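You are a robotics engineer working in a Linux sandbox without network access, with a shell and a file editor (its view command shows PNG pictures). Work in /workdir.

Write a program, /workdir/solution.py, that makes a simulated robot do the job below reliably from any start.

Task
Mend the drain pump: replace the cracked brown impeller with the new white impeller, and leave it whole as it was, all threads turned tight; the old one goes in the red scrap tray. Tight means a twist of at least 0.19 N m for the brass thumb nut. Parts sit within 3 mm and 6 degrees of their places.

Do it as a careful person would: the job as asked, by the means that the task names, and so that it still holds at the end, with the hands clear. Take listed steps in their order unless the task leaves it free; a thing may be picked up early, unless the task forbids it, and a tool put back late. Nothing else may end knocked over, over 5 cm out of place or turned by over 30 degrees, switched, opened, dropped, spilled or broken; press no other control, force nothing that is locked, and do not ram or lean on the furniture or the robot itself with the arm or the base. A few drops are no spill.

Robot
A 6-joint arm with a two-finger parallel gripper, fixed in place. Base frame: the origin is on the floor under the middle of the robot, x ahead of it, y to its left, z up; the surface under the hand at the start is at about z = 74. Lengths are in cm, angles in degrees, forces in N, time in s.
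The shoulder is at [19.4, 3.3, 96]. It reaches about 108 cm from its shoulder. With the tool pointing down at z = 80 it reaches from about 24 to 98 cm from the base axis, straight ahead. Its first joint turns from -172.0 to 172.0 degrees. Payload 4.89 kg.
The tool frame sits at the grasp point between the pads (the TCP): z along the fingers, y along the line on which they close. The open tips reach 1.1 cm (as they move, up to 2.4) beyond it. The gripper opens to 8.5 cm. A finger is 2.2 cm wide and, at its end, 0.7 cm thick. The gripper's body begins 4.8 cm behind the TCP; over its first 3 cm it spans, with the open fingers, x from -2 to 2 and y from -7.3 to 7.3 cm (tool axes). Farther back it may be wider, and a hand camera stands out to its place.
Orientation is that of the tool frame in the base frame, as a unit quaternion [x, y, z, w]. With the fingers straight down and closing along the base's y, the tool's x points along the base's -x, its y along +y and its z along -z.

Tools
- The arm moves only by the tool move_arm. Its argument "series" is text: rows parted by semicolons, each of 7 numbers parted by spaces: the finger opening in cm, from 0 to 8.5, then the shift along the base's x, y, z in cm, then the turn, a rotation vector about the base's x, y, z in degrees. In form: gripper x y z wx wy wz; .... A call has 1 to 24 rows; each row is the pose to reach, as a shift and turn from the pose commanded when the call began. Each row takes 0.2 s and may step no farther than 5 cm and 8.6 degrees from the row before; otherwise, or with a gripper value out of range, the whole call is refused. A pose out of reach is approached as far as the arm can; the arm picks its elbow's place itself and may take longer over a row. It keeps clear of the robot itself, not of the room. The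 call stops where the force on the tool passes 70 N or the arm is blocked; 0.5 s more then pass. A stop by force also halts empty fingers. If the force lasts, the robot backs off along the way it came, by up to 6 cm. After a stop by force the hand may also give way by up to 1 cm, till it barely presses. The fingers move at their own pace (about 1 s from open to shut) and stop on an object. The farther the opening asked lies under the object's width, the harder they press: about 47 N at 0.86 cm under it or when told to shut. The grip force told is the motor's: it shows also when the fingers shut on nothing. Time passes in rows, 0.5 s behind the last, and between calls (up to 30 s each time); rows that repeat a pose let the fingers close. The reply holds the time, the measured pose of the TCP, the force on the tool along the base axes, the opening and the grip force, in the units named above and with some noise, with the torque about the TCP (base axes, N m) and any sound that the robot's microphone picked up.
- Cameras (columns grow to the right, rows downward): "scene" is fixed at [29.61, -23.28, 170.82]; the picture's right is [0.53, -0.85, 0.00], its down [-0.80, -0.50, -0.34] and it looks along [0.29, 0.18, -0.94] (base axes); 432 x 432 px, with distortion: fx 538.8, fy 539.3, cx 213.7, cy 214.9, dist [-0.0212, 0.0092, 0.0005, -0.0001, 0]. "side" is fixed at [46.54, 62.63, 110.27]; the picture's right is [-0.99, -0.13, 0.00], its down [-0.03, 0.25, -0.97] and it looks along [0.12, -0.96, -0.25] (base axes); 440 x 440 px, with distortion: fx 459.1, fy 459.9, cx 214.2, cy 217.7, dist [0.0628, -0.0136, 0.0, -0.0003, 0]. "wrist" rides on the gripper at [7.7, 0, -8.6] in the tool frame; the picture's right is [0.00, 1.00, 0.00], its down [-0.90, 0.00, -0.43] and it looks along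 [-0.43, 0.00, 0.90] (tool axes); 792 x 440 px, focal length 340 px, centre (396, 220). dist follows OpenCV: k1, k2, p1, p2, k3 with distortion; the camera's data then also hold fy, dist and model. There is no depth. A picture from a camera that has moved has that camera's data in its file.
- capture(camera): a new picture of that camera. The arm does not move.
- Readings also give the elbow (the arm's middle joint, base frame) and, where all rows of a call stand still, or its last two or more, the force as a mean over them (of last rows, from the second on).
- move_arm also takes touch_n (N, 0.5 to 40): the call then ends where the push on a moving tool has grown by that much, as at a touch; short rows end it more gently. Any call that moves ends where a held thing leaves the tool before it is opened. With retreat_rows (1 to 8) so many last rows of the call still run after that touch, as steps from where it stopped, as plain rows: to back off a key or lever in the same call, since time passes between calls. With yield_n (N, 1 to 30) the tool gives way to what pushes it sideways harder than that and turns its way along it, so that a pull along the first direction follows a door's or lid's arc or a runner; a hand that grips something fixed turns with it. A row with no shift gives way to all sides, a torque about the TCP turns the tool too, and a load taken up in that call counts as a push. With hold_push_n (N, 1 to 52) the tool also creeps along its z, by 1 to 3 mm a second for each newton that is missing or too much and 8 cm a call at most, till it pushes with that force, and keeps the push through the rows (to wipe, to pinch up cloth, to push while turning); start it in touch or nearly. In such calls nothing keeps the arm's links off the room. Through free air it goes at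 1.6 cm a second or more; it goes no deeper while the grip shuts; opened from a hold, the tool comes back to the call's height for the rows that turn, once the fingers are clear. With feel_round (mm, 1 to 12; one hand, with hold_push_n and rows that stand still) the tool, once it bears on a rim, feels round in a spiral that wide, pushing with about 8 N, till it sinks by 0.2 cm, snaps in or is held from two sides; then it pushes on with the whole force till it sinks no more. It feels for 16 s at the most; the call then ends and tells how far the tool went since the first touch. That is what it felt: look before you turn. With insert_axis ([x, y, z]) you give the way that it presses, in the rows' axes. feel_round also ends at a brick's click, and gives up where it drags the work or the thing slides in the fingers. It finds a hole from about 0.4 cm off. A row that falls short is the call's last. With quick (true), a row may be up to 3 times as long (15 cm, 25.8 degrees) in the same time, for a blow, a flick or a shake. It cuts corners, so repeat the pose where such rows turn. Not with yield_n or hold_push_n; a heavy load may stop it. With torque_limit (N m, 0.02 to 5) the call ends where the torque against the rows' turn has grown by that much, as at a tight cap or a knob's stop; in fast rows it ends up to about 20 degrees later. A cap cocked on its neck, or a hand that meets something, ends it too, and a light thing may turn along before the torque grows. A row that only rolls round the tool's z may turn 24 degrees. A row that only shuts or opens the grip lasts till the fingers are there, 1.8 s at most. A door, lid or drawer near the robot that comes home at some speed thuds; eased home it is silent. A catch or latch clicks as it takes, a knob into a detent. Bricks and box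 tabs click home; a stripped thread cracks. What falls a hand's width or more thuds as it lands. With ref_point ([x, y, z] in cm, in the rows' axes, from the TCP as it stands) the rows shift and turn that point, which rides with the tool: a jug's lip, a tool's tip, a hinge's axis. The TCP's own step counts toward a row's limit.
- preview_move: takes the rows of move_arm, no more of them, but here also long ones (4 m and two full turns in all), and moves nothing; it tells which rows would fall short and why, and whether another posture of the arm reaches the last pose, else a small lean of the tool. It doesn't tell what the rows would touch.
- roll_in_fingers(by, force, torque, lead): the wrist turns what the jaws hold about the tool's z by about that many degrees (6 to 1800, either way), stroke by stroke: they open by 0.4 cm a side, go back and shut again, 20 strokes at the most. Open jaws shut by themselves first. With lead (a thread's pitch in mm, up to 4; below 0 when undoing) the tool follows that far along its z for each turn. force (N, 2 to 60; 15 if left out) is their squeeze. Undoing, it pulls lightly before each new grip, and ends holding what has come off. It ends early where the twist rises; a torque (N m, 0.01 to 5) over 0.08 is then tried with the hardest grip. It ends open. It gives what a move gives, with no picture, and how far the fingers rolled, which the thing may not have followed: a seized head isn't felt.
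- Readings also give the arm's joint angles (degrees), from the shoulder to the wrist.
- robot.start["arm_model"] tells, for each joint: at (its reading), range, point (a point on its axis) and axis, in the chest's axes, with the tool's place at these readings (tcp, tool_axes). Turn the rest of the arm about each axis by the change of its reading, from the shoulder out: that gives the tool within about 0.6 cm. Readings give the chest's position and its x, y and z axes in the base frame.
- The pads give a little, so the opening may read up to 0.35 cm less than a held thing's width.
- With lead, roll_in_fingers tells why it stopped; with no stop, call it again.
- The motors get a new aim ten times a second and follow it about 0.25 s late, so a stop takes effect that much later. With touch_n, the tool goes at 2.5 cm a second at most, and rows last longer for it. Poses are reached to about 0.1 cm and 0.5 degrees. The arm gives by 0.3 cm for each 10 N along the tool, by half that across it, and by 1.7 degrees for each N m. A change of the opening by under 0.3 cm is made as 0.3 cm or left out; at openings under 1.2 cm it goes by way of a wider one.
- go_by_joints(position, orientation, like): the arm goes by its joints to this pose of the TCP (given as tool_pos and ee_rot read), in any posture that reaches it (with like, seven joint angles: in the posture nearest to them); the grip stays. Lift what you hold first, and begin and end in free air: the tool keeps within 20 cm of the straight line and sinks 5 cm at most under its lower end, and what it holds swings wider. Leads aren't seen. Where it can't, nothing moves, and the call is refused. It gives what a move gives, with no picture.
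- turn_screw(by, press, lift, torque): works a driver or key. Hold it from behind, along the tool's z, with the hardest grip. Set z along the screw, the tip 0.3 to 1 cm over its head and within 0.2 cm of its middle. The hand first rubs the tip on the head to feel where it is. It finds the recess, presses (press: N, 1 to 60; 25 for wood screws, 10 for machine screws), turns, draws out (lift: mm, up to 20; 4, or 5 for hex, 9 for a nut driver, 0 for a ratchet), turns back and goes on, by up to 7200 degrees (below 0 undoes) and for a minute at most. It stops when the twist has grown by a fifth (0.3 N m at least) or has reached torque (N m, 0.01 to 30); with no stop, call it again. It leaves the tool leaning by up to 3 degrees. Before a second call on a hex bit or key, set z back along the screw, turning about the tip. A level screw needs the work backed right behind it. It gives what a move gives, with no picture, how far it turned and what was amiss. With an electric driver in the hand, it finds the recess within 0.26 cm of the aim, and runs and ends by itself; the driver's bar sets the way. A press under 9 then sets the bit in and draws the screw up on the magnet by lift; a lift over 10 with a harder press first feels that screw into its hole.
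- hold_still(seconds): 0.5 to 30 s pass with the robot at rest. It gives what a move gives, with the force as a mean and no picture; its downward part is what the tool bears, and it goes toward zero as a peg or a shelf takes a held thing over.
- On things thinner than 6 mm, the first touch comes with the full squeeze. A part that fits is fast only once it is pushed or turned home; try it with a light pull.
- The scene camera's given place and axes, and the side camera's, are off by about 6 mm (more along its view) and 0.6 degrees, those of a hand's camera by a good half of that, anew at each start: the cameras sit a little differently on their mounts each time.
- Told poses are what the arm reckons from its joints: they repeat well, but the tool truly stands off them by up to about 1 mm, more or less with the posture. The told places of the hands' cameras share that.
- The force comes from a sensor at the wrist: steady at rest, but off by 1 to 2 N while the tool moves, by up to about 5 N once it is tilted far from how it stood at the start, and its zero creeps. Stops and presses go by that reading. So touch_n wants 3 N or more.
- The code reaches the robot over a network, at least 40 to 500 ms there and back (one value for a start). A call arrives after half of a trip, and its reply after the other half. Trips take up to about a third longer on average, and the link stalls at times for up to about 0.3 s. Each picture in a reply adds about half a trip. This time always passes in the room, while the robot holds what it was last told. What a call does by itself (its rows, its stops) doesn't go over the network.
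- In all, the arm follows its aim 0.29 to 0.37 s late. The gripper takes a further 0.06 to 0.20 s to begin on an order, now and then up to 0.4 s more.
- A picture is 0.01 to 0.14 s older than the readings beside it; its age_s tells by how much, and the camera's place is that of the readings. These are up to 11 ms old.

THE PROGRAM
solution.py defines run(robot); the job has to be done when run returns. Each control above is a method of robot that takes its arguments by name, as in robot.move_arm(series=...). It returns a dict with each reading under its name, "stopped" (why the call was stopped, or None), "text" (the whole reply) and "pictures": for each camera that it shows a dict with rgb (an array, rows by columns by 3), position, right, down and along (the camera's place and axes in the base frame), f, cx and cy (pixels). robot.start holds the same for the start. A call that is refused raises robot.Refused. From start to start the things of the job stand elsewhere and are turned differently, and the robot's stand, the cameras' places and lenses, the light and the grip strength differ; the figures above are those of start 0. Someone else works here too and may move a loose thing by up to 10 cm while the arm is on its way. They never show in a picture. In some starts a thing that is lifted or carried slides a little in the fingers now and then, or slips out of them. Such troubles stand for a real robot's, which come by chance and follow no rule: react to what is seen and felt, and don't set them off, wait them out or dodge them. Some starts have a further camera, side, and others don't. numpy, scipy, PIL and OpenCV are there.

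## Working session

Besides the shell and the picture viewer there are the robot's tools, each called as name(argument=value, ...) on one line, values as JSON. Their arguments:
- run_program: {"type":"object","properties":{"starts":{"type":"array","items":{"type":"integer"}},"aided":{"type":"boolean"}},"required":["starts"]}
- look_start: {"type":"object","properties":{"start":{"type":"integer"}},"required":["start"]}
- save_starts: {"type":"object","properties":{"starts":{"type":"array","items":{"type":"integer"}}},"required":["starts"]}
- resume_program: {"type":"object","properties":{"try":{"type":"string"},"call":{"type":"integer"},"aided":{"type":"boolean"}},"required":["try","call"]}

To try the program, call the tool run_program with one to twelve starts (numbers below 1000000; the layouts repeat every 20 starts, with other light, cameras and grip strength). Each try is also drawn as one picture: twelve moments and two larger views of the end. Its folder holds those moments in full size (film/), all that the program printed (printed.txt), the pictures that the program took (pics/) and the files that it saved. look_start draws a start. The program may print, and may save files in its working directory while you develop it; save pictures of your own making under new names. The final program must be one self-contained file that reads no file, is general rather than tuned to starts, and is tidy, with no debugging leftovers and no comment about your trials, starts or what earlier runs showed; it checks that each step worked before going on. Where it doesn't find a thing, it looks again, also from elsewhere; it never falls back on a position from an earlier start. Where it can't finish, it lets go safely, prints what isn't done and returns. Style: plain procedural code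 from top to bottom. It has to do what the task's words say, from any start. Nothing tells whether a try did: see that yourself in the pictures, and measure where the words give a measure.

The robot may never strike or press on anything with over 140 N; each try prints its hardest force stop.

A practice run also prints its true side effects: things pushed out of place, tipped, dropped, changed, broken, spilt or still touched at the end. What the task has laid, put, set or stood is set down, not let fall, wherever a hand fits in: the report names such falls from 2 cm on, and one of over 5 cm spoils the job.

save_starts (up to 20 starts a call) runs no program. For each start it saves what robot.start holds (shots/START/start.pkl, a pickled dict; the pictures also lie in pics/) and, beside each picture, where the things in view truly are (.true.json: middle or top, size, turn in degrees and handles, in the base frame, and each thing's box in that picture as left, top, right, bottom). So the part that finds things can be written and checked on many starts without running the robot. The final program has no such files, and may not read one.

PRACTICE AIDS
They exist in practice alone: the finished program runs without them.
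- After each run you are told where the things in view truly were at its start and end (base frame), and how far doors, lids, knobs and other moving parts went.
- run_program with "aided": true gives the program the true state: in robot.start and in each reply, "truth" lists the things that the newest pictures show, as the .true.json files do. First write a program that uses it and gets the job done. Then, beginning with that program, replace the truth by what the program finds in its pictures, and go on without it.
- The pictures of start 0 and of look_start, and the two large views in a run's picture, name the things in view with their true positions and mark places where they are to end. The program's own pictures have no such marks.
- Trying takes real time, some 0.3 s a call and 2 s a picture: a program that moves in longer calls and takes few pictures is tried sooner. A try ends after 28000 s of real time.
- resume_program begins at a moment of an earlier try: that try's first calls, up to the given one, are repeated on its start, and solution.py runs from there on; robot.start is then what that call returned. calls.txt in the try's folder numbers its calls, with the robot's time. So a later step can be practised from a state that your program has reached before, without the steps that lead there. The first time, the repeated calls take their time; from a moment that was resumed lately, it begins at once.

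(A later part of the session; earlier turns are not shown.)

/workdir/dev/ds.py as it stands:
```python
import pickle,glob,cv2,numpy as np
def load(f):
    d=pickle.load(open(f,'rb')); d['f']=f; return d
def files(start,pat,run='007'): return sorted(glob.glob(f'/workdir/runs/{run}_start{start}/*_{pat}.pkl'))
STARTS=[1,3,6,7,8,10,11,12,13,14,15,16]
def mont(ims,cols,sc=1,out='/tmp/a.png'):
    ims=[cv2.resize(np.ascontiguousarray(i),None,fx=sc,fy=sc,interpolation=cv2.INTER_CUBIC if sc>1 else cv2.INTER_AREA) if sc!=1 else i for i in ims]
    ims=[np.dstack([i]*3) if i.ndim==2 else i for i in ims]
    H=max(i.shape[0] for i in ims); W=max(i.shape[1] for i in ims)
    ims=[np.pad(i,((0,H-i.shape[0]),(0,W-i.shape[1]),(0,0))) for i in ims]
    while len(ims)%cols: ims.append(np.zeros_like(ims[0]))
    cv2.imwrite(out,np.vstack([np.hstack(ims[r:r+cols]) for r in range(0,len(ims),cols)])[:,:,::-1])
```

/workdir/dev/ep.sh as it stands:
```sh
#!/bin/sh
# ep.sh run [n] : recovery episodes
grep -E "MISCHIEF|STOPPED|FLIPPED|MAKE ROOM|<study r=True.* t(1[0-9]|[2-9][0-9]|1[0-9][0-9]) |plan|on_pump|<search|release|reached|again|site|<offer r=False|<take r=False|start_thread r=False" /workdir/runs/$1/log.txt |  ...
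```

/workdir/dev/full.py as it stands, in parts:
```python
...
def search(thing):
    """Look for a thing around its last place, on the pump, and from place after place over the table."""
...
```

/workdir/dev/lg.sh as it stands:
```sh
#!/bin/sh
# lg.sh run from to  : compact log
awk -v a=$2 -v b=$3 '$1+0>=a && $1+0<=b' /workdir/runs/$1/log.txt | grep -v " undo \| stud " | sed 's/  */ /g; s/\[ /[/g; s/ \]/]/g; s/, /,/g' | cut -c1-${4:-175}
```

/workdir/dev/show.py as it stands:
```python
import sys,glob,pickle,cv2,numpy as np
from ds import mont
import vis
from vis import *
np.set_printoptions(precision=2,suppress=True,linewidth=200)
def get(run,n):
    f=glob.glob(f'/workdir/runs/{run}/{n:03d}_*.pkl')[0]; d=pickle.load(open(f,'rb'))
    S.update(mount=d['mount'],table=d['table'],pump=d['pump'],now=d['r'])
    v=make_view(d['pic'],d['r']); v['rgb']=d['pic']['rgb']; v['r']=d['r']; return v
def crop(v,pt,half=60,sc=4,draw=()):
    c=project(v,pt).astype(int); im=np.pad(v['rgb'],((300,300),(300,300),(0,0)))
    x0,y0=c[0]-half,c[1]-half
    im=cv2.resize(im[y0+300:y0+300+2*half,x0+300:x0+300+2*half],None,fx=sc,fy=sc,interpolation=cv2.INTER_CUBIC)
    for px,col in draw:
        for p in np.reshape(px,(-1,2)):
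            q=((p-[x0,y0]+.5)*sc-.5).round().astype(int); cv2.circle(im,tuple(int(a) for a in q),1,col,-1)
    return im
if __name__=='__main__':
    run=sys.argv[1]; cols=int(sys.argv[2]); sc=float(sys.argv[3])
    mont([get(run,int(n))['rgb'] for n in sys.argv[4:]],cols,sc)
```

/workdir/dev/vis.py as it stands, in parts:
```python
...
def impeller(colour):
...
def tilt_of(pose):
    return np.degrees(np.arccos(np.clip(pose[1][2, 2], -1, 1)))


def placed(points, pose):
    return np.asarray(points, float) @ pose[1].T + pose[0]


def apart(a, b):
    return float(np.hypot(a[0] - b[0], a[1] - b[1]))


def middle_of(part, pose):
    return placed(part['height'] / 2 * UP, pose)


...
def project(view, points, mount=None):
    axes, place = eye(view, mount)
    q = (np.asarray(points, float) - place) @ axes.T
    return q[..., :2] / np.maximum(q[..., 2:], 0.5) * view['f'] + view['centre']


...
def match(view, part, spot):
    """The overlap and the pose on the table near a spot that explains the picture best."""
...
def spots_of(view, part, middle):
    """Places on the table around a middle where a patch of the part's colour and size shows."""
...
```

```bash
cd /workdir/dev && cat > t25.py <<'EOF'
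from show import *
import os
cases=[('017_start20',[64.2,-2.5,76.2],'brown'),('017_start21',[53.8,45.5,76.2],'brown'),('017_start29',[57.3,38.7,77.4],'brown'),('017_start30',[46.7,53.7,76.2],'brown'),('017_start34',[58.6,48,75.8],'brown'),('017_start31',[85.6,36.3,75.8],'white')]
def views_of(run,p,k=2,last=22):
    fs=sorted(glob.glob(f'/workdir/runs/{run}/*.pkl'))[-last:]
    ds=[(apart(pickle.load(open(f,'rb'))['r']['tool_pos'],p),int(os.path.basename(f)[:3])) for f in fs]
    return [n for _,n in sorted(ds)[:k]]
def paint(v):
    im=np.zeros(v['clear'].shape+(3,),np.uint8)
    for name,c in (('table',(120,120,60)),('red',(255,0,0)),('white',(255,255,255)),('dark',(0,0,160)),('brown',(0,220,0)),('brass',(255,255,0))): im[v[name]>0]=c
    return im
if __name__=='__main__':
    ims=[]
    for run,p,col in cases:
        for n in views_of(run,p):
            v=get(run,n); part=impeller(col); s,pose=match(v,part,p); sp=spots_of(v,part,v['r']['tool_pos'])
            print(run,n,'%.2f'%s,tilt_of(pose),middle_of(part,pose),[round(apart(q,p),1) for q in sp])
            ims.append(crop(v,p,45,3)); v['rgb']=paint(v); ims.append(crop(v,p,45,3))
    mont(ims,8)
EOF
python t25.py; ./ep.sh 017_start27 12; ./lg.sh 017_start27 860 890; ./lg.sh 017_start33 270 330
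```

```text
017_start20 111 0.47 72.0 [65.77 -2.95 75.9 ] [1.0, 36.8]
017_start20 99 0.45 72.00000000000001 [66.07 -2.5  75.9 ] [1.0, 26.4]
017_start21 57 0.46 72.0 [55.08 46.85 75.82] [1.0]
017_start21 69 0.49 72.0 [54.55 45.8  75.82] [1.0, 39.7, 47.1, 52.7, 26.6, 48.0]
017_start29 71 0.66 0.0 [57.23 38.55 77.03] [0.4, 44.1]
017_start29 72 0.68 0.0 [57.3  38.7  77.03] [0.1, 29.0]
017_start30 103 0.52 72.0 [45.05 54.9  75.85] [0.8, 40.4, 43.8]
017_start30 89 0.50 72.0 [46.55 53.7  75.85] [0.9, 43.0, 42.4]
017_start34 87 0.60 72.0 [58.98 48.15 75.93] [1.0, 39.7, 37.4]
017_start34 88 0.62 72.0 [58.75 48.08 75.93] [0.8]
017_start31 95 0.62 72.0 [85.75 36.37 75.88] [3.2, 43.0, 44.8, 18.4, 24.5, 22.8, 15.3, 14.1]
017_start31 105 0.60 72.0 [85.75 36.45 75.88] [23.8, 20.1, 1.3, 16.8, 11.8, 20.2, 9.2, 11.8]
 812.6 <study r=True pose=P([40.17 23.97 77.41] t180 y180.0) g6.83/0.0 j-59
 812.6 plan plan=(1.52,(1.70,5.20,105,28,1.06),-58.00) g6.83/0.0 j-59
 823.3 again score=0.99 shift=[0. 0. 0.] g7.45/0.0 j-112
 827.2 reached short=[-0.02 -0.03 -0.05] g7.45/0.1 j-108
 830.9 site cost=0.08 spot=[48.41 20.15 74.01] over=13.80 g5.13/19.4 j-108
 849.3 release off=[0.03 0.06 0.02] g5.13/19.7 j30 STOP
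 857.0 <study r=True pose=P([48.96 18.16 76.58] t90 y116.6) g8.53/0.1 j-16
 857.0 plan plan=(1.52,(1.70,5.20,-60.00,28,1.10),-58.00) g8.53/0.1 j-16
 868.2 again score=0.98 shift=[0. -0.07 0. ] g7.45/0.1 j85
 871.9 reached short=[-0.03 -0.03 -0. ] g7.45/0.0 j82
 874.7 site cost=0.00 spot=[48.11 19.63 74.01] over=2 g5.29/16.7 j82
 876.2 STOPPED stopped in row 2: the held thing left the tool; the commanded pose is now the measured one g5.13/6.5 j82 
 868.2 again score=0.98 shift=[0. -0.07 0.] | [46.67,22.04,81.78] F[0.0,-1.1,-1.1] g7.45/0.1 j85
 871.9 reached short=[-0.03 -0.03 -0.] | [47.87,19.89,77.39] F[0.4,-1.1,-1.1] g7.45/0.0 j82
 874.7 site cost=0.00 spot=[48.11 19.63 74.01] over=2 | [47.86,19.91,78.95] F[0.2,-0.9,-1.6] g5.29/16.7 j82
 876.2 STOPPED stopped in row 2: the held thing left the tool; the commanded pose is now the measured one | [47.87,19.93,81.4] F[0.2,-0.7,-1.3] g5.13/6.5 j82 STOP
 279.2 <take r=False pose=P([76.16 13.83 74.03] t0 y0.0) | [76.21,13.82,82.76] F[0.4,-0.2,-0.3] g4.52/0.1 j-90
 282.0 look share=1.00 overlap=0.86 | [76.12,13.77,91.48] F[0.2,0.3,-0.1] g4.52/0.0 j-90
 282.0 <study r=True pose=P([76.15 13.83 74.03] t0 y0.0) | [76.12,13.77,91.48] F[0.2,0.3,-0.1] g4.52/0.0 j-90
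 293.0 <take r=False pose=P([76.17 13.81 74.03] t0 y0.0) | [76.18,13.77,82.76] F[0.7,0.1,-0.1] g4.52/0.0 j-90
 295.7 look share=1.00 overlap=0.88 | [76.23,13.85,91.57] F[-0.2,0.4,0.0] g4.52/0.1 j-90
 295.7 <study r=True pose=P([76.14 13.84 74.03] t0 y0.0) | [76.23,13.85,91.57] F[-0.2,0.4,0.0] g4.52/0.1 j-90
 306.9 <take r=False pose=P([76.15 13.82 74.03] t0 y0.0) | [76.12,13.86,82.74] F[-0.3,0.4,0.2] g4.52/0.0 j-89
 309.6 look share=1.00 overlap=0.87 | [76.12,13.86,91.53] F[0.1,0.6,0.0] g4.52/0.1 j-90
 309.6 <study r=True pose=P([76.13 13.82 74.03] t0 y0.0) | [76.12,13.86,91.53] F[0.1,0.6,0.0] g4.52/0.1 j-90
 321.0 <take r=False pose=P([76.18 13.81 74.03] t0 y0.0) | [76.2,13.86,82.77] F[0.2,0.3,0.0] g4.52/0.1 j-90
 323.7 look share=1.00 overlap=0.84 | [76.25,13.77,91.49] F[0.1,0.6,-0.1] g4.52/0.0 j-90
 323.7 <study r=True pose=P([76.17 13.82 74.03] t0 y0.0) | [76.25,13.77,91.49] F[0.1,0.6,-0.1] g4.52/0.0 j-90
```

View /tmp/a.png

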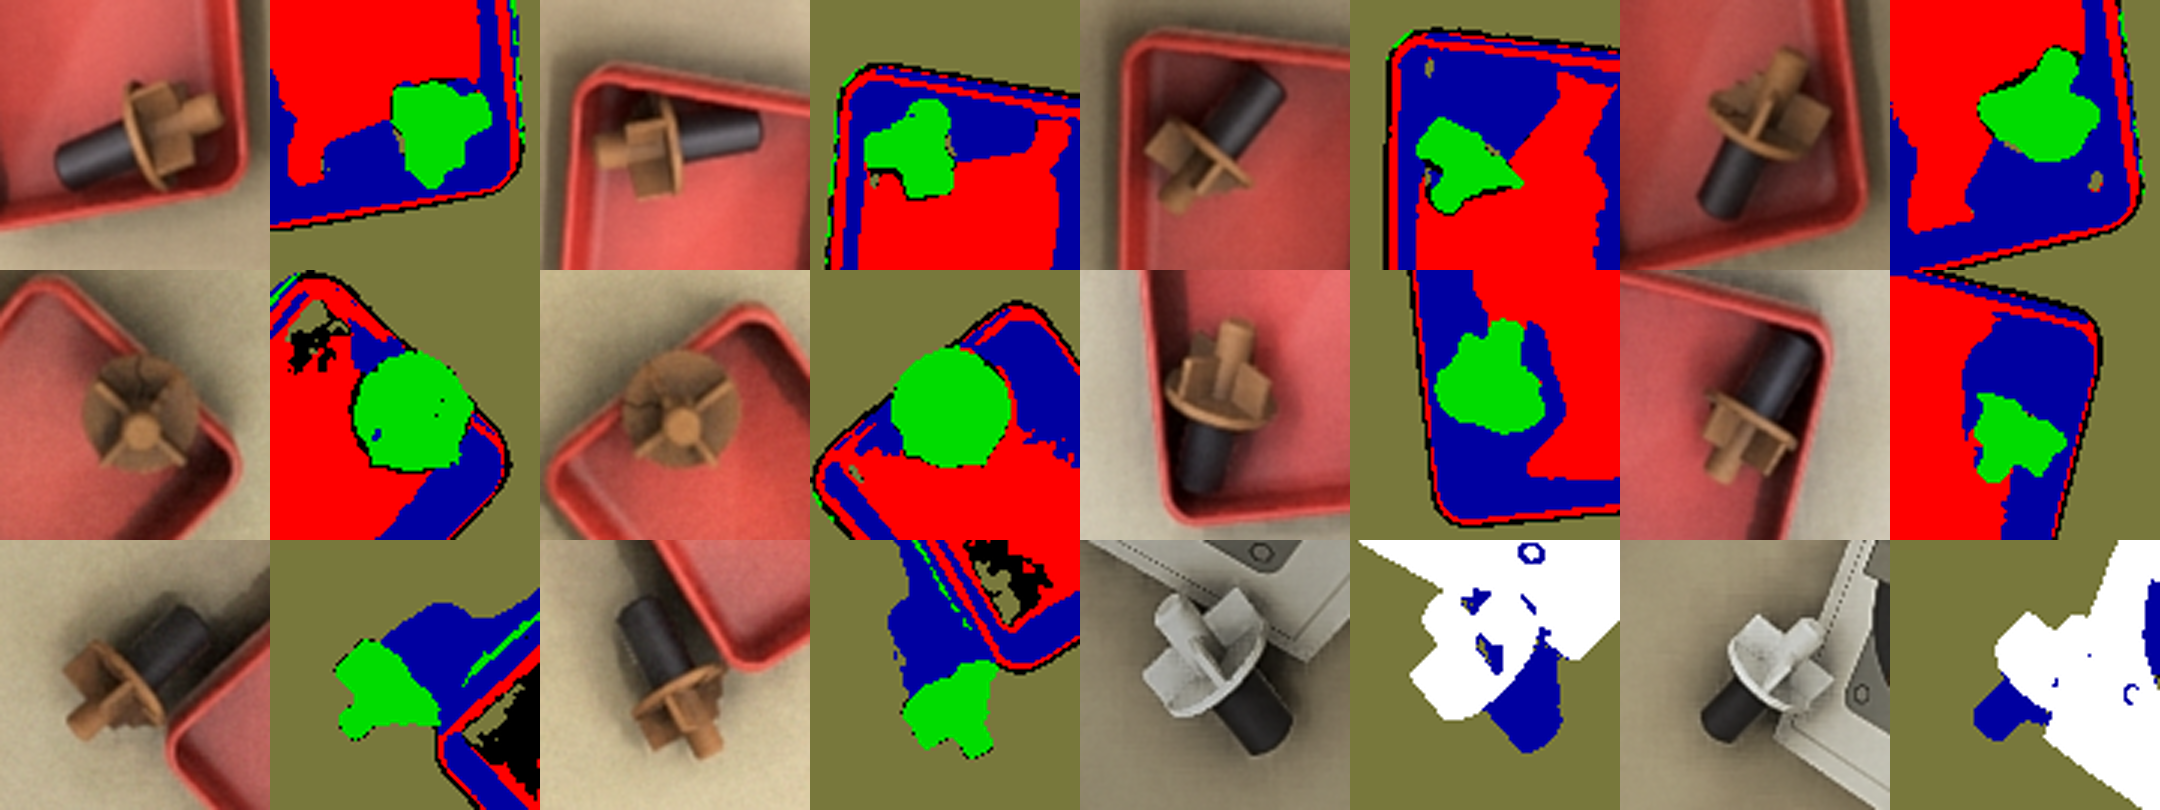

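```bash
cd /workdir/dev && cat > t26.py <<'EOF'
import glob,re,os
tot={};n=0
for d in sorted(glob.glob('/workdir/runs/01[2-7]_*')):
    L=open(d+'/log.txt').read().split('\n'); mis=[float(l.split()[0]) for l in L if 'MISCHIEF' in l]; n+=1
    last=None;name=None
    for i,l in enumerate(L):
        m=re.search(r'>(park|scrap|install|screw_on|stand_up|unscrew) a=\(([a-z ]+)',l)
        if m: name=m.group(2)
        if 'STOPPED' in l and 'held thing left' in l:
            t=float(l.split()[0])
            if any(abs(t-x)<4 for x in mis): continue
            pos=lambda l:list(map(float,re.search(r'\| \[(.*?)\]',l).group(1).split(',')))
            a,b=pos(L[i-1]),pos(l)
            print(os.path.basename(d),t,name,L[i-1].split()[1],'up %.1f side %.1f'%(b[2]-a[2],((a[0]-b[0])**2+(a[1]-b[1])**2)**.5))
print(n)
EOF
python t26.py; cat > t27.py <<'EOF'
from t25 import *
def tones(rgb):
    logs = np.log(cv2.GaussianBlur(rgb.astype(np.float32), (0, 0), 0.9) + 4)
    tone = np.dstack([logs[..., 1], logs[..., 0] - logs[..., 1], logs[..., 2] - logs[..., 1]])
    coarse = tone[4::8, 4::8]
    beige = (coarse[..., 0] > 4.2) & (coarse[..., 1] < 0.3) & (abs(coarse[..., 2] + 0.3) < 0.25)
    return tone-np.median(coarse[beige],axis=0)
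for run,p,col in cases:
    n=views_of(run,p)[0]; v=get(run,n); part=impeller(col); s,pose=match(v,part,p); t=tones(v['rgb'])
    if tilt_of(pose)>10:
        px=project(v,placed([[0,0,z] for z in (.6,1.2,1.8,2.4)],pose)).round().astype(int)
        print(run,t[px[:,1],px[:,0]].round(2).tolist())
v=get('017_start34',87); t=tones(v['rgb']); c=project(v,[58.6,48,75.8]).astype(int)
print(np.round(t[c[1]-2,c[0]+4:c[0]+34:2],2).T)
EOF
python t27.py
```

```text
017_start20 [[-1.9500000476837158, 1.2699999809265137, -0.009999999776482582], [-2.140000104904175, 1.190000057220459, -0.05999999865889549], [-1.909999966621399, 0.8100000023841858, 0.10999999940395355], [-1.2200000286102295, 0.4399999976158142, -0.1899999976158142]]
017_start21 [[-1.0700000524520874, 0.5400000214576721, 0.14000000059604645], [-1.2400000095367432, 0.5600000023841858, 0.12999999523162842], [-1.6699999570846558, 0.6800000071525574, 0.10000000149011612], [-1.9600000381469727, 0.7400000095367432, -0.10000000149011612]]
017_start30 [[-1.75, 0.8500000238418579, 0.0], [-1.5700000524520874, 0.7699999809265137, 0.07999999821186066], [-1.440000057220459, 0.8500000238418579, 0.10000000149011612], [-1.090000033378601, 0.6200000047683716, -0.009999999776482582]]
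017_start34 [[-1.5099999904632568, 0.009999999776482582, 0.11999999731779099], [-1.4900000095367432, 0.03999999910593033, 0.14000000059604645], [-1.4600000381469727, 0.009999999776482582, 0.10000000149011612], [-1.5, -0.019999999552965164, 0.10999999940395355]]
017_start31 [[-1.3600000143051147, -0.019999999552965164, 0.18000000715255737], [-1.2999999523162842, -0.009999999776482582, 0.20000000298023224], [-1.3799999952316284, -0.009999999776482582, 0.20000000298023224], [0.09000000357627869, -0.05999999865889549, 0.18000000715255737]]
[[-1.31 -1.13 -1.2  -1.34 -1.56 -1.6  -1.61 -1.81 -2.   -2.27 -2.1  -1.39 -1.2  -1.36 -1.54]
 [-0.01 -0.03 -0.    0.03  0.11  0.21  0.17  0.08  0.1   0.21  0.27  0.26  0.36  0.58  0.86]
 [ 0.17  0.17  0.19  0.18  0.12  0.06 -0.03 -0.06 -0.06 -0.13 -0.13  0.01  0.03  0.01 -0.05]]Traceback (most recent call last):
  File "/workdir/dev/t26.py", line 4, in <module>
    L=open(d+'/log.txt').read().split('\n'); mis=[float(l.split()[0]) for l in L if 'MISCHIEF' in l]; n+=1
      ~~~~^^^^^^^^^^^^^^
FileNotFoundError: [Errno 2] No such file or directory: '/workdir/runs/012_start21/log.txt'
```

```bash
cd /workdir/dev; ls; wc -l p*.py; cat p1_model.py
```

```text
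base.py
base2.py
cal.pkl
cal2.pkl
ds.py
e1.py
e2.py
e3.py
e4.py
e5.py
ed.py
ep.sh
exp1.py
exp2.py
exp3.py
full.py
full_015.py
full_016.py
lg.sh
mk.sh
mkm.sh
mm.py
p1_model.py
p2_vision.py
p3_move.py
p4_job.py
p5_debug.py
p6_mischief.py
show.py
t1.py
t2.py
t20.py
t21.py
t22.py
t23.py
t24.py
t25.py
t26.py
t27.py
t3.py
t4.py
t5.py
t6.py
t7.py
t8.py
t9.py
v0.py
vis.py
  141 p1_model.py
  338 p2_vision.py
  194 p3_move.py
  661 p4_job.py
   52 p5_debug.py
   38 p6_mischief.py
 1424 total
"""Replace the impeller of the drain pump. Lengths are in cm, angles in degrees.

A pose is a pair (place of the middle of a part's underside, 3 x 3 rotation).
A heading is the level direction that points from the wrist camera to the fingers.
"""
from contextlib import suppress
from itertools import permutations, product

import cv2
import numpy as np
from scipy.ndimage import gaussian_filter
from scipy.optimize import least_squares
from scipy.spatial import KDTree
from scipy.spatial.transform import Rotation as Rot

# ---------------------------------------------------------------- shapes

UP = np.array([0.0, 0.0, 1.0])
DECK = 6.0  # the pump's deck over the table; the next four count from the deck
BORE_FLOOR, EAR_TOP, NUT_TOP, SPOUT_TOP = -3.2, 4.0, 5.6, 6.8
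STUDS = np.array([[0, 5.11, 0], [-4.63, -2.155, 0], [4.63, -2.155, 0]])
STUD_TOP, TRAY_FLOOR, TRAY_RIM = 5.0, 0.4, 3.5
PITCH = 0.1  # of the nuts' thread
LOOSE, SHUT = 3.5, 1.6  # the fingers' openings round a nut on its stud
TIGHT = 0.33  # N m, as the wrist feels it: well over what is asked, for the thread's friction
BASE = np.array([6.0, 0.0])  # the axis of the arm's first joint
REACH = 88.5  # of the wrist, from that axis
BENCHES = (0, -17), (-12, -21), (12, -21)  # beside the pump: where there is room to turn things over
HIGH = 31.0  # over the table: the TCP's height for looking around, above all that stands there


def ring(radius, z, count, at=(0, 0), facing=0, half=180, sign=0):
    """Points of a round edge. Rows hold place, outward normal, tangent and
    contrast (1: brighter outside, -1: darker outside, 0: either)."""
    a = np.radians(facing + half * ((2 * np.arange(count) + 1) / count - 1))
    c, s, one = np.cos(a), np.sin(a), np.ones(count)
    return np.column_stack([at[0] + radius * c, at[1] + radius * s, z * one,
                            c, s, 0 * one, -s, c, 0 * one, sign * one])


def rod(start, end, radius, colour):
    """A solid cylinder, with points on both of its rims."""
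    start, end = np.array(start, float), np.array(end, float)
    length = np.linalg.norm(end - start)
    axis = (end - start) / length
    rim = Rot.align_vectors([axis], [UP])[0].apply(ring(radius, 0, 20)[:, :3])
    return dict(start=start, axis=axis, length=length, radius=radius, colour=colour,
                rims=np.vstack([start + rim, end + rim]))


def post(low, high, radius, colour, at=(0, 0)):
    return rod([at[0], at[1], low], [at[0], at[1], high], radius, colour)


def impeller(colour):
    return dict(
        colour=colour, height=6.1, radius=2.0, round=True, fit=0.5,
        solids=[post(0, 3.3, 0.9, 'dark'), post(3.3, 3.55, 2.0, colour),
                post(3.55, 5.0, 1.7, colour), post(5.0, 6.1, 0.6, colour)],
        edges=np.vstack([ring(2.03, 3.42, 80), ring(0.48, 6.08, 24), ring(0.92, 0, 60, sign=1)]),
        rests=[(72, 0)], sway=3, waist=(3.5, 4.0), spare=[(0.9, 1.8, 0)],
        width=1.2, open=3.0, bite=1.2, grip=7.52)


# fit: the share of its edges that shows at least; rests: (tilt, roll) in which it may lie;
# sway: the tilt from which it rights itself; waist: (height, width) by which it is taken when
# it lies; spare: other such holds, with the heading from its axis; width, open, grip: the usual
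# hold from above, with the TCP's height over its underside; bite: how far under its width the
# fingers are told to shut.
NUT = dict(
    colour='brass', height=1.6, radius=1.3, round=True, fit=0.7,
    solids=[post(0, 1.6, 1.23, 'brass')], edges=ring(0.31, 1.6, 40, sign=1),
    rests=[(90, 0)], sway=25, waist=(0.8, 2.5), spare=[(0.8, 1.6, 90)],
    width=2.5, open=4.5, bite=0.9, grip=2.65)
STRAINER = dict(
    colour='blue', height=3.4, radius=2.65, round=True, fit=0.6,
    solids=[post(0, 3.4, 2.6, 'blue')],
    edges=np.vstack([ring(2.63, 3.45, 80), ring(2.33, 3.45, 80), ring(2.61, 0, 80)]),
    rests=[(90, 0)], sway=20, waist=(1.7, 5.2), spare=[],
    width=5.2, open=6.8, bite=0.2, grip=3.9)
HOUSING = dict(
    colour='white', height=SPOUT_TOP, radius=7.0, round=False, fit=0.5,
    solids=[post(0, EAR_TOP, 3.45, 'white'), post(EAR_TOP, SPOUT_TOP, 1.45, 'white'),
            rod([0, -3, 2], [0, -7.3, 2], 1.1, 'white')]
    + [post(3.4, EAR_TOP, 1.1, 'white', stud * share) for stud in STUDS for share in (0.75, 1)],
    edges=np.vstack([ring(1.175, SPOUT_TOP, 40, sign=1), ring(3.5, EAR_TOP, 50)]
                    + [ring(0.37, EAR_TOP, 24, stud, sign=1) for stud in STUDS]
                    + [ring(1.11, EAR_TOP, 24, stud, facing, 70)
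                       for stud, facing in zip(STUDS, (90, 205, -25))]),
    rests=[(tilt, roll) for tilt in (84, 130) for roll in (-32, 90, 212)],
    sway=10, waist=(5.6, 3.0), spare=[],
    width=3.0, open=5.0, bite=1.5, grip=6.8)
CLOSED_PUMP = dict(
    solids=HOUSING['solids'] + [post(3.3, NUT_TOP, 1.4, 'brass', stud) for stud in STUDS],
    edges=np.vstack([ring(1.175, 6.82, 40, sign=1), ring(1.45, 6.73, 40),
                     ring(6.37, -0.05, 120, sign=1)]
                    + [ring(0.305, NUT_TOP, 24, stud, sign=1) for stud in STUDS]))

S = {}  # what is known at present


def wrap(angle):
    return (angle + 180) % 360 - 180


def turned(yaw, tilt=0, roll=0):
    return Rot.from_euler('ZYZ', [yaw, tilt, roll], degrees=True).as_matrix()


def direction(vector):
    return np.degrees(np.arctan2(vector[1], vector[0]))


def tilt_of(pose):
    return np.degrees(np.arccos(np.clip(pose[1][2, 2], -1, 1)))


def placed(points, pose):
    return np.asarray(points, float) @ pose[1].T + pose[0]


def apart(a, b):
    return float(np.hypot(a[0] - b[0], a[1] - b[1]))


def middle_of(part, pose):
    return placed(part['height'] / 2 * UP, pose)


def end_for_end(part, pose):
    return placed(part['height'] * UP, pose), pose[1] @ turned(0, 180)


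def resting(part, level, x, y, yaw, tilt=0, roll=0):
    """The pose of a part that rests on a level with its middle over x, y."""
    axes = turned(yaw, tilt, roll)
    lowest = min((solid['rims'] @ axes[2]).min() for solid in part['solids'])
    middle = axes[:, 2] * part['height'] / 2
    return np.array([x - middle[0], y - middle[1], level - lowest]), axes
```

```bash
cd /workdir/dev; cat p2_vision.py
```

```text
# ---------------------------------------------------------------- seeing

def eye(view, mount=None):
    """Axes and place of a view's camera, corrected for how it sits on its mount."""
    mount = S['mount'] if mount is None else mount
    twist = cv2.Rodrigues(np.radians(mount[3:]))[0]
    return twist @ view['axes'], view['place'] + mount[:3] @ view['axes']


def project(view, points, mount=None):
    axes, place = eye(view, mount)
    q = (np.asarray(points, float) - place) @ axes.T
    return q[..., :2] / np.maximum(q[..., 2:], 0.5) * view['f'] + view['centre']


def on_level(view, pixels, z):
    axes, place = eye(view)
    flat = (np.asarray(pixels, float) - view['centre']) / view['f']
    rays = flat @ axes[:2] + axes[2]
    return place + rays * (z - place[2]) / np.minimum(rays[..., 2:], -0.05)


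def sample(image, pixels):
    pixels = pixels.astype(np.float32)
    return cv2.remap(image, pixels[..., 0], pixels[..., 1], cv2.INTER_LINEAR)


def outlines(mask):
    return cv2.findContours(mask.astype(np.uint8), cv2.RETR_EXTERNAL, cv2.CHAIN_APPROX_NONE)[0]


def fill_hull(image, pixels, value):
    hull = cv2.convexHull(np.round(np.clip(pixels, -3000, 3000) * 16).astype(np.int32))
    cv2.fillConvexPoly(image, hull, value, cv2.LINE_8, 4)


def filled(mask):
    """The mask with each of its patches made convex."""
    out = np.zeros(mask.shape, np.uint8)
    for outline in outlines(cv2.morphologyEx(mask.astype(np.uint8), cv2.MORPH_CLOSE, None)):
        fill_hull(out, outline, 1)
    return out


def colours(rgb):
    """Masks of the colours that matter, judged against the table around each pixel."""
    logs = np.log(cv2.GaussianBlur(rgb, (0, 0), 0.9) + 4)
    tone = np.dstack([logs[..., 1], logs[..., 0] - logs[..., 1], logs[..., 2] - logs[..., 1]])
    coarse = tone[4::8, 4::8]
    beige = (coarse[..., 0] > 4.2) & (coarse[..., 1] < 0.3) & (abs(coarse[..., 2] + 0.3) < 0.25)
    usual = np.median(coarse[beige] if beige.any() else coarse.reshape(-1, 3), axis=0)
    table = np.zeros_like(coarse) + usual
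    for _ in range(3):
        like = (beige & (abs(coarse - table)[..., 1:].max(axis=2) < 0.05)).astype(np.float32)
        weight = cv2.GaussianBlur(like, (0, 0), 6)[..., None]
        table = (cv2.GaussianBlur(coarse * like[..., None], (0, 0), 6) + 0.01 * usual) / (weight + 0.01)
    light, red, blue = cv2.split(tone - cv2.resize(table, tone.shape[1::-1]))
    cool = blue - 0.6 * red
    brass = (blue < -0.3) & (blue < -2.0 * red)
    grey = (cool > 0.08) & (cool < 0.5)
    return dict(brass=filled(brass), blue=filled(cool > 0.55), white=grey & (light > -0.6),
                dark=light < np.where(grey, -0.4, -0.9), red=(red > 0.55) & (blue > -0.25),
                brown=(red > 0.15) & (red < 0.55) & (blue < -0.06) & ~brass,
                table=(cool < 0.08) & (cool > -0.16) & (light > -0.9))


def finger_reach(gap):
    """How far the finger tips stand out beyond the TCP."""
    return 2.37 - 1.27 * (gap / 8.5) ** 2.6


def make_view(picture, reading=None):
    """A picture made ready for measuring; with a reading, the fingers are masked out."""
    rgb = picture['rgb'].astype(np.float32)
    view = dict(axes=np.array([picture['right'], picture['down'], picture['along']]),
                place=np.array(picture['position']), f=picture['f'],
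                centre=np.array([picture['cx'], picture['cy']]),
                smooth=cv2.GaussianBlur(rgb, (0, 0), 0.6), clear=np.ones(rgb.shape[:2], np.uint8))
    if reading:
        half, tip = reading['finger_gap'] / 2, finger_reach(reading['finger_gap'])
        tool = np.array(reading['tool_pos']), Rot.from_quat(reading['ee_rot']).as_matrix()
        finger = np.array([[x * wide, y, z] for x in (-1, 1) for wide, y, z in (
            (1.15, half, tip), (1.15, half + 0.9, tip), (1.2, half, -6), (1.5, half + 3.2, -4.5))])
        for side in (1, -1):
            fill_hull(view['clear'], project(view, placed(finger * [1, side, 1], tool)), 0)
    for name, mask in colours(rgb).items():
        view[name] = mask.astype(np.float32) * view['clear']
    return view


def overlap(view, part, pose):
    """How well the part's silhouette covers its colour in the picture, from 0 to 1.
    On the table, a silhouette counts for less without table around it."""
    place = eye(view)[1]
    rims = placed([solid['rims'] for solid in part['solids']], pose)
    pixels = project(view, rims)
    band = int(min(view['f'] / np.linalg.norm(pose[0] - place), 30)) + 1
    low = np.floor(pixels.min(axis=(0, 1))).astype(int) - band
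    high = np.ceil(pixels.max(axis=(0, 1))).astype(int) + band
    size = np.array(view['clear'].shape[::-1])
    if (low < -2 * band).any() or (high > size + 2 * band).any():
        return 0.0
    low, high = np.maximum(low, 0), np.minimum(high, size)
    crop = np.s_[low[1]:high[1], low[0]:high[0]]
    labels = np.zeros((high - low)[::-1], np.uint8)
    names = sorted({solid['colour'] for solid in part['solids']})
    for k in np.argsort(-np.linalg.norm(rims.mean(axis=1) - place, axis=1)):
        fill_hull(labels, pixels[k] - low, 1 + names.index(part['solids'][k]['colour']))
    inside = labels > 0
    around = (cv2.dilate(labels, np.ones((2 * band + 1,) * 2, np.uint8)) > 0) & ~inside
    matched = sum(view[name][crop][labels == k + 1].sum() for k, name in enumerate(names))
    area = inside.sum() - 0.6 * (view['clear'][crop][inside] == 0).sum()
    on_table = rims[..., 2].min() < S['table'] + 0.2
    spill = sum(view[name][crop][around].sum() for name in (names if on_table else [part['colour']]))
    ground = sum(view[name][crop][around].sum() for name in ('table', 'red'))
    ground /= view['clear'][crop][around].sum() + 1
    return float(matched / (area + spill + 1) * (min(1, 0.4 + ground) if on_table else 1))


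def climb(score, start, steps, halvings):
    """Pattern search for the highest score; entries with a step of zero stay."""
    best, steps = np.array(start, float), np.array(steps, float)
    top = score(best)
    for _ in range(halvings):
        for _ in range(8):
            before = top
            for move in np.vstack([np.diag(steps), -np.diag(steps)]):
                if move.any() and (value := score(best + move)) > top:
                    best, top = best + move, value
            if top == before:
                break
        steps /= 2
    return top, best


def match(view, part, spot):
    """The overlap and the pose on the table near a spot that explains the picture best."""
    level = S['table']

    def score(x):
        return overlap(view, part, resting(part, level, *x))

    def best_of(starts, keep, steps):
        starts = sorted(starts, key=score, reverse=True)[:keep]
        return max((climb(score, start, steps, 4) for start in starts), key=lambda fit: fit[0])

    x, y = spot[:2]
    yaws = [0] if part['round'] else range(0, 360, 15)
    for _ in range(2):
        top, best = best_of([(x, y, yaw, 0, 0) for yaw in yaws], 3,
                            [0.6, 0.6, 0 if part['round'] else 8, 0, 0])
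        x, y = best[:2]
    pose = resting(part, level, *best)
    if top > 0.7:
        fitted, share = fit_edges(view, part, pose)
        if share > part['fit']:
            return top, fitted
    if top > 0.3:
        other, lying = best_of([(x, y, yaw, *rest) for yaw in range(0, 360, 30)
                                for rest in part['rests']], 4, [0.6, 0.6, 15, 0, 0])
        if other > top:
            return other, resting(part, level, *lying)
    return top, pose


def match_on_pump(views, part):
    """The overlap and the pose, however high or tilted, in which the part shows on top of the pump."""
    ticks = np.arange(-9, 9.1, 0.5)
    cells = S['pump'][0] + np.stack(np.meshgrid(ticks, ticks, ticks[:25] + 9), axis=-1)
    votes = np.prod([sample(view[part['colour']], project(view, cells).reshape(len(ticks), -1, 2))
                     for view in views], axis=0).reshape(cells.shape[:3])
    lump = cells.reshape(-1, 3)[gaussian_filter(votes, min(part['radius'], 3), mode='constant').argmax()]
    pivot = np.mean([solid['rims'] for solid in part['solids'] if solid['colour'] == part['colour']], axis=(0, 1))

    def pose_of(x):
        axes = cv2.Rodrigues(np.radians(x[3:]))[0]
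        return lump + x[:3] - axes @ pivot, axes

    def score(x):
        return np.mean([overlap(view, part, pose_of(x)) for view in views])

    starts = [np.r_[0, 0, 0, Rot.from_matrix(turned(yaw, tilt, roll - yaw)).as_rotvec(degrees=True)]
              for yaw in range(0, 360, 45) for tilt in (15, 55, 90, 130)
              for roll in ([0] if part['round'] else range(0, 360, 30))]
    top, best = max((climb(score, start, [0.6, 0.6, 1.2, 16, 16, 16], 4)
                     for start in sorted(starts, key=score, reverse=True)[:6]), key=lambda fit: fit[0])
    return top, pose_of(best)


def spots_of(view, part, middle):
    """Places on the table around a middle where a patch of the part's colour and size shows."""
    ticks = np.arange(-36, 36.1, 0.25)
    x, y = np.meshgrid(middle[0] + ticks, middle[1] + ticks)
    grid = np.dstack([x, y, np.full_like(x, S['table'] + 0.55 * part['height'])])
    flat = sample(view[part['colour']], project(view, grid))
    size = 4 * min(part['radius'], 4.5)
    lump = cv2.GaussianBlur(flat, (0, 0), 0.55 * size) - cv2.GaussianBlur(flat, (0, 0), 1.4 * size)
    peaks = (lump > 0.22) & (lump == cv2.dilate(lump, np.ones((11, 11), np.uint8)))
    return grid[peaks][np.argsort(-lump[peaks])][:8]


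def edge_hits(view, part, pose, reach):
    """The picture's edges within reach (pixels) of the part's visible edge points.
    Returns these points, where they were found, the normals and how many were sought."""
    edges = part['edges']
    rays = (eye(view)[1] - pose[0]) @ pose[1] - edges[:, :3]
    rays /= np.linalg.norm(rays, axis=1, keepdims=True)
    probes = edges[:, :3] + np.linspace(0.15, 8, 60)[:, None, None] * rays
    seen = np.ones(len(edges), bool)
    for solid in part['solids']:
        along = (probes - solid['start']) @ solid['axis']
        across = ((probes - solid['start']) ** 2).sum(axis=2) - along ** 2
        seen &= ~((along > 0.03) & (along < solid['length'] - 0.03)
                  & (across < (solid['radius'] - 0.03) ** 2)).any(axis=0)
    pixels = project(view, placed(edges[:, :3], pose))
    seen &= sample(cv2.erode(view['clear'], np.ones((5, 5), np.uint8)), pixels[None])[0] > 0
    edges, pixels = edges[seen], pixels[seen]
    if not len(edges):
        return edges[:, :3], pixels, pixels, 1
    outward, tangent = (project(view, placed(edges[:, :3] + 0.01 * edges[:, k:k + 3], pose)) - pixels
                        for k in (3, 6))
    normals = tangent[:, ::-1] * [1, -1] / np.linalg.norm(tangent, axis=1, keepdims=True)
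    normals *= np.sign((outward * normals).sum(axis=1, keepdims=True))
    steps = np.arange(-reach - 0.75, reach + 0.8, 0.25)
    profile = sample(view['smooth'], pixels[:, None] + steps[:, None] * normals[:, None])
    change, steps = profile[:, 6:] - profile[:, :-6], steps[3:-3]
    light = change.mean(axis=2)
    strength = np.hypot(np.where(light * edges[:, 9:] < 0, 0, light),
                        np.linalg.norm(change - light[..., None], axis=2))
    peak = (strength * (1 - 0.4 * (steps / reach) ** 2)).argmax(axis=1)
    top = strength[np.arange(len(peak)), peak]
    weights = np.maximum(strength - 0.7 * top[:, None], 0) * (abs(steps - steps[peak, None]) < 1.3)
    found = pixels + (weights @ steps / (weights.sum(axis=1) + 1e-9))[:, None] * normals
    good = (top > 5) & (peak > 0) & (peak < len(steps) - 1)
    return edges[good, :3], found[good], normals[good], len(edges)


def fit_edges(view, part, pose, tilt=0.0, rise=0.0):
    """Refine a nearly upright pose; tilt and rise tell how far these may be off, too.
    Also returns the share of the part's edges that fit."""
    slack = np.array([1, 1, rise, tilt, tilt, 0 if part['round'] else 10])
    pivot = pose[1][:, 2] * part['height'] / 2

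    def moved(x):
        twist = cv2.Rodrigues(np.radians(x[3:] * slack[3:]))[0]
        return pose[0] + x[:3] * slack[:3] + pivot - twist @ pivot, twist @ pose[1]

    def misses(x):
        return ((project(view, placed(points, moved(x))) - found) * normals).sum(axis=1)

    x = np.zeros(6)
    for reach in (4, 3, 2, 1.5):
        points, found, normals, sought = edge_hits(view, part, moved(x), reach)
        if len(points) < 12:
            return pose, 0.0
        x = least_squares(lambda x: np.r_[misses(x), 0.5 * x], x, loss='cauchy', f_scale=reach / 4).x
    return moved(x), float((abs(misses(x)) < 0.7).sum() / sought)


def spokes_on_top(view, pose):
    """True if the standing strainer's spokes show at its upper end, as they should."""
    def spokes(z):
        circles = placed([ring(radius, z, 96)[:, :3] for radius in (1.0, 1.4, 1.8, 2.1)], pose)
        shades = sample(view['smooth'], project(view, circles)) @ [-1, 0, 1]
        return abs(np.fft.rfft(shades.mean(axis=0))[12])

    return spokes(STRAINER['height']) >= spokes(0)


def tray_middle(view):
    """The middle of the red tray's floor, or None unless the whole tray shows."""
    for outline in sorted(outlines(view['red']), key=cv2.contourArea, reverse=True)[:4]:
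        rim = on_level(view, outline[:, 0], S['table'] + TRAY_RIM - 1)[:, :2]
        middle, sides, _ = cv2.minAreaRect(rim.astype(np.float32))
        if 9 < min(sides) < 12.5 and 12 < max(sides) < 16:
            return np.array([*middle, S['table'] + TRAY_FLOOR])
    return None


def brass_patches(view):
    """Pixel middles of the brass patches that are about as large as a nut on the pump."""
    patches = []
    for outline in outlines(view['brass']):
        if len(outline) > 12:
            flat = on_level(view, outline[:, 0], S['table'] + DECK + EAR_TOP)[:, :2]
            if 2.5 < cv2.contourArea(flat.astype(np.float32)) < 13:
                moments = cv2.moments(outline)
                patches.append(np.array([moments['m10'], moments['m01']]) / moments['m00'])
    return np.array(patches).reshape(-1, 2)


def pump_guesses(view):
    """Pump poses that put the studs on three brass patches, best first."""
    nuts = on_level(view, brass_patches(view), S['table'] + DECK + EAR_TOP + 0.8) @ [1, 1j, 0]
    studs = STUDS @ [1, 1j, 0]
    shape = studs - studs.mean()
    guesses = []
    for three in map(np.array, permutations(nuts, 3)):
        similar = np.vdot(shape, three - three.mean()) / np.vdot(shape, shape)
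        miss = abs(three - three.mean() - similar * shape).max() + 2 * abs(abs(similar) - 1)
        if miss < 0.8:
            middle = three.mean() - similar * studs.mean()
            guesses.append((miss, [middle.real, middle.imag, np.angle(similar, deg=True)]))
    return [guess for _, guess in sorted(guesses)]


def calibrate(views, guess):
    """Fit the wrist camera's mount and the pump's pose to several views of the closed pump.
    Returns the share of the pump's edges that fit."""
    def pump(x):
        return np.array([x[6], x[7], S['table'] + DECK]), turned(x[8])

    def misses(x):
        return np.concatenate([((project(view, placed(points, pump(x)), x[:6]) - found) * normals).sum(axis=1)
                               for view, points, found, normals, _ in hits])

    def solve(x, scale):
        return least_squares(lambda x: np.r_[misses(x), 0.3 * x[:6]], x, loss='cauchy', f_scale=scale).x

    x = np.r_[S['mount'], guess]
    hits = []
    for view in views:
        patches = brass_patches(view)
        for nut in STUDS + (EAR_TOP + 0.8) * UP:
            gaps = np.linalg.norm(patches - project(view, placed(nut, pump(x))), axis=1)
            if (gaps < 50).any():
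                hits.append((view, [nut, nut], patches[gaps.argmin()], np.eye(2), 2))
    if len(hits) < 2 * len(views):
        return 0.0
    x = solve(solve(x, 20), 2)
    for reach in (3, 2, 1.5, 1.5):
        S['mount'] = x[:6]
        hits = [(view, *edge_hits(view, CLOSED_PUMP, pump(x), reach)) for view in views]
        x = solve(x, 0.4)
    S['mount'], S['pump'] = x[:6], pump(x)
    return float((abs(misses(x)) < 0.7).sum() / sum(hit[-1] for hit in hits))
```

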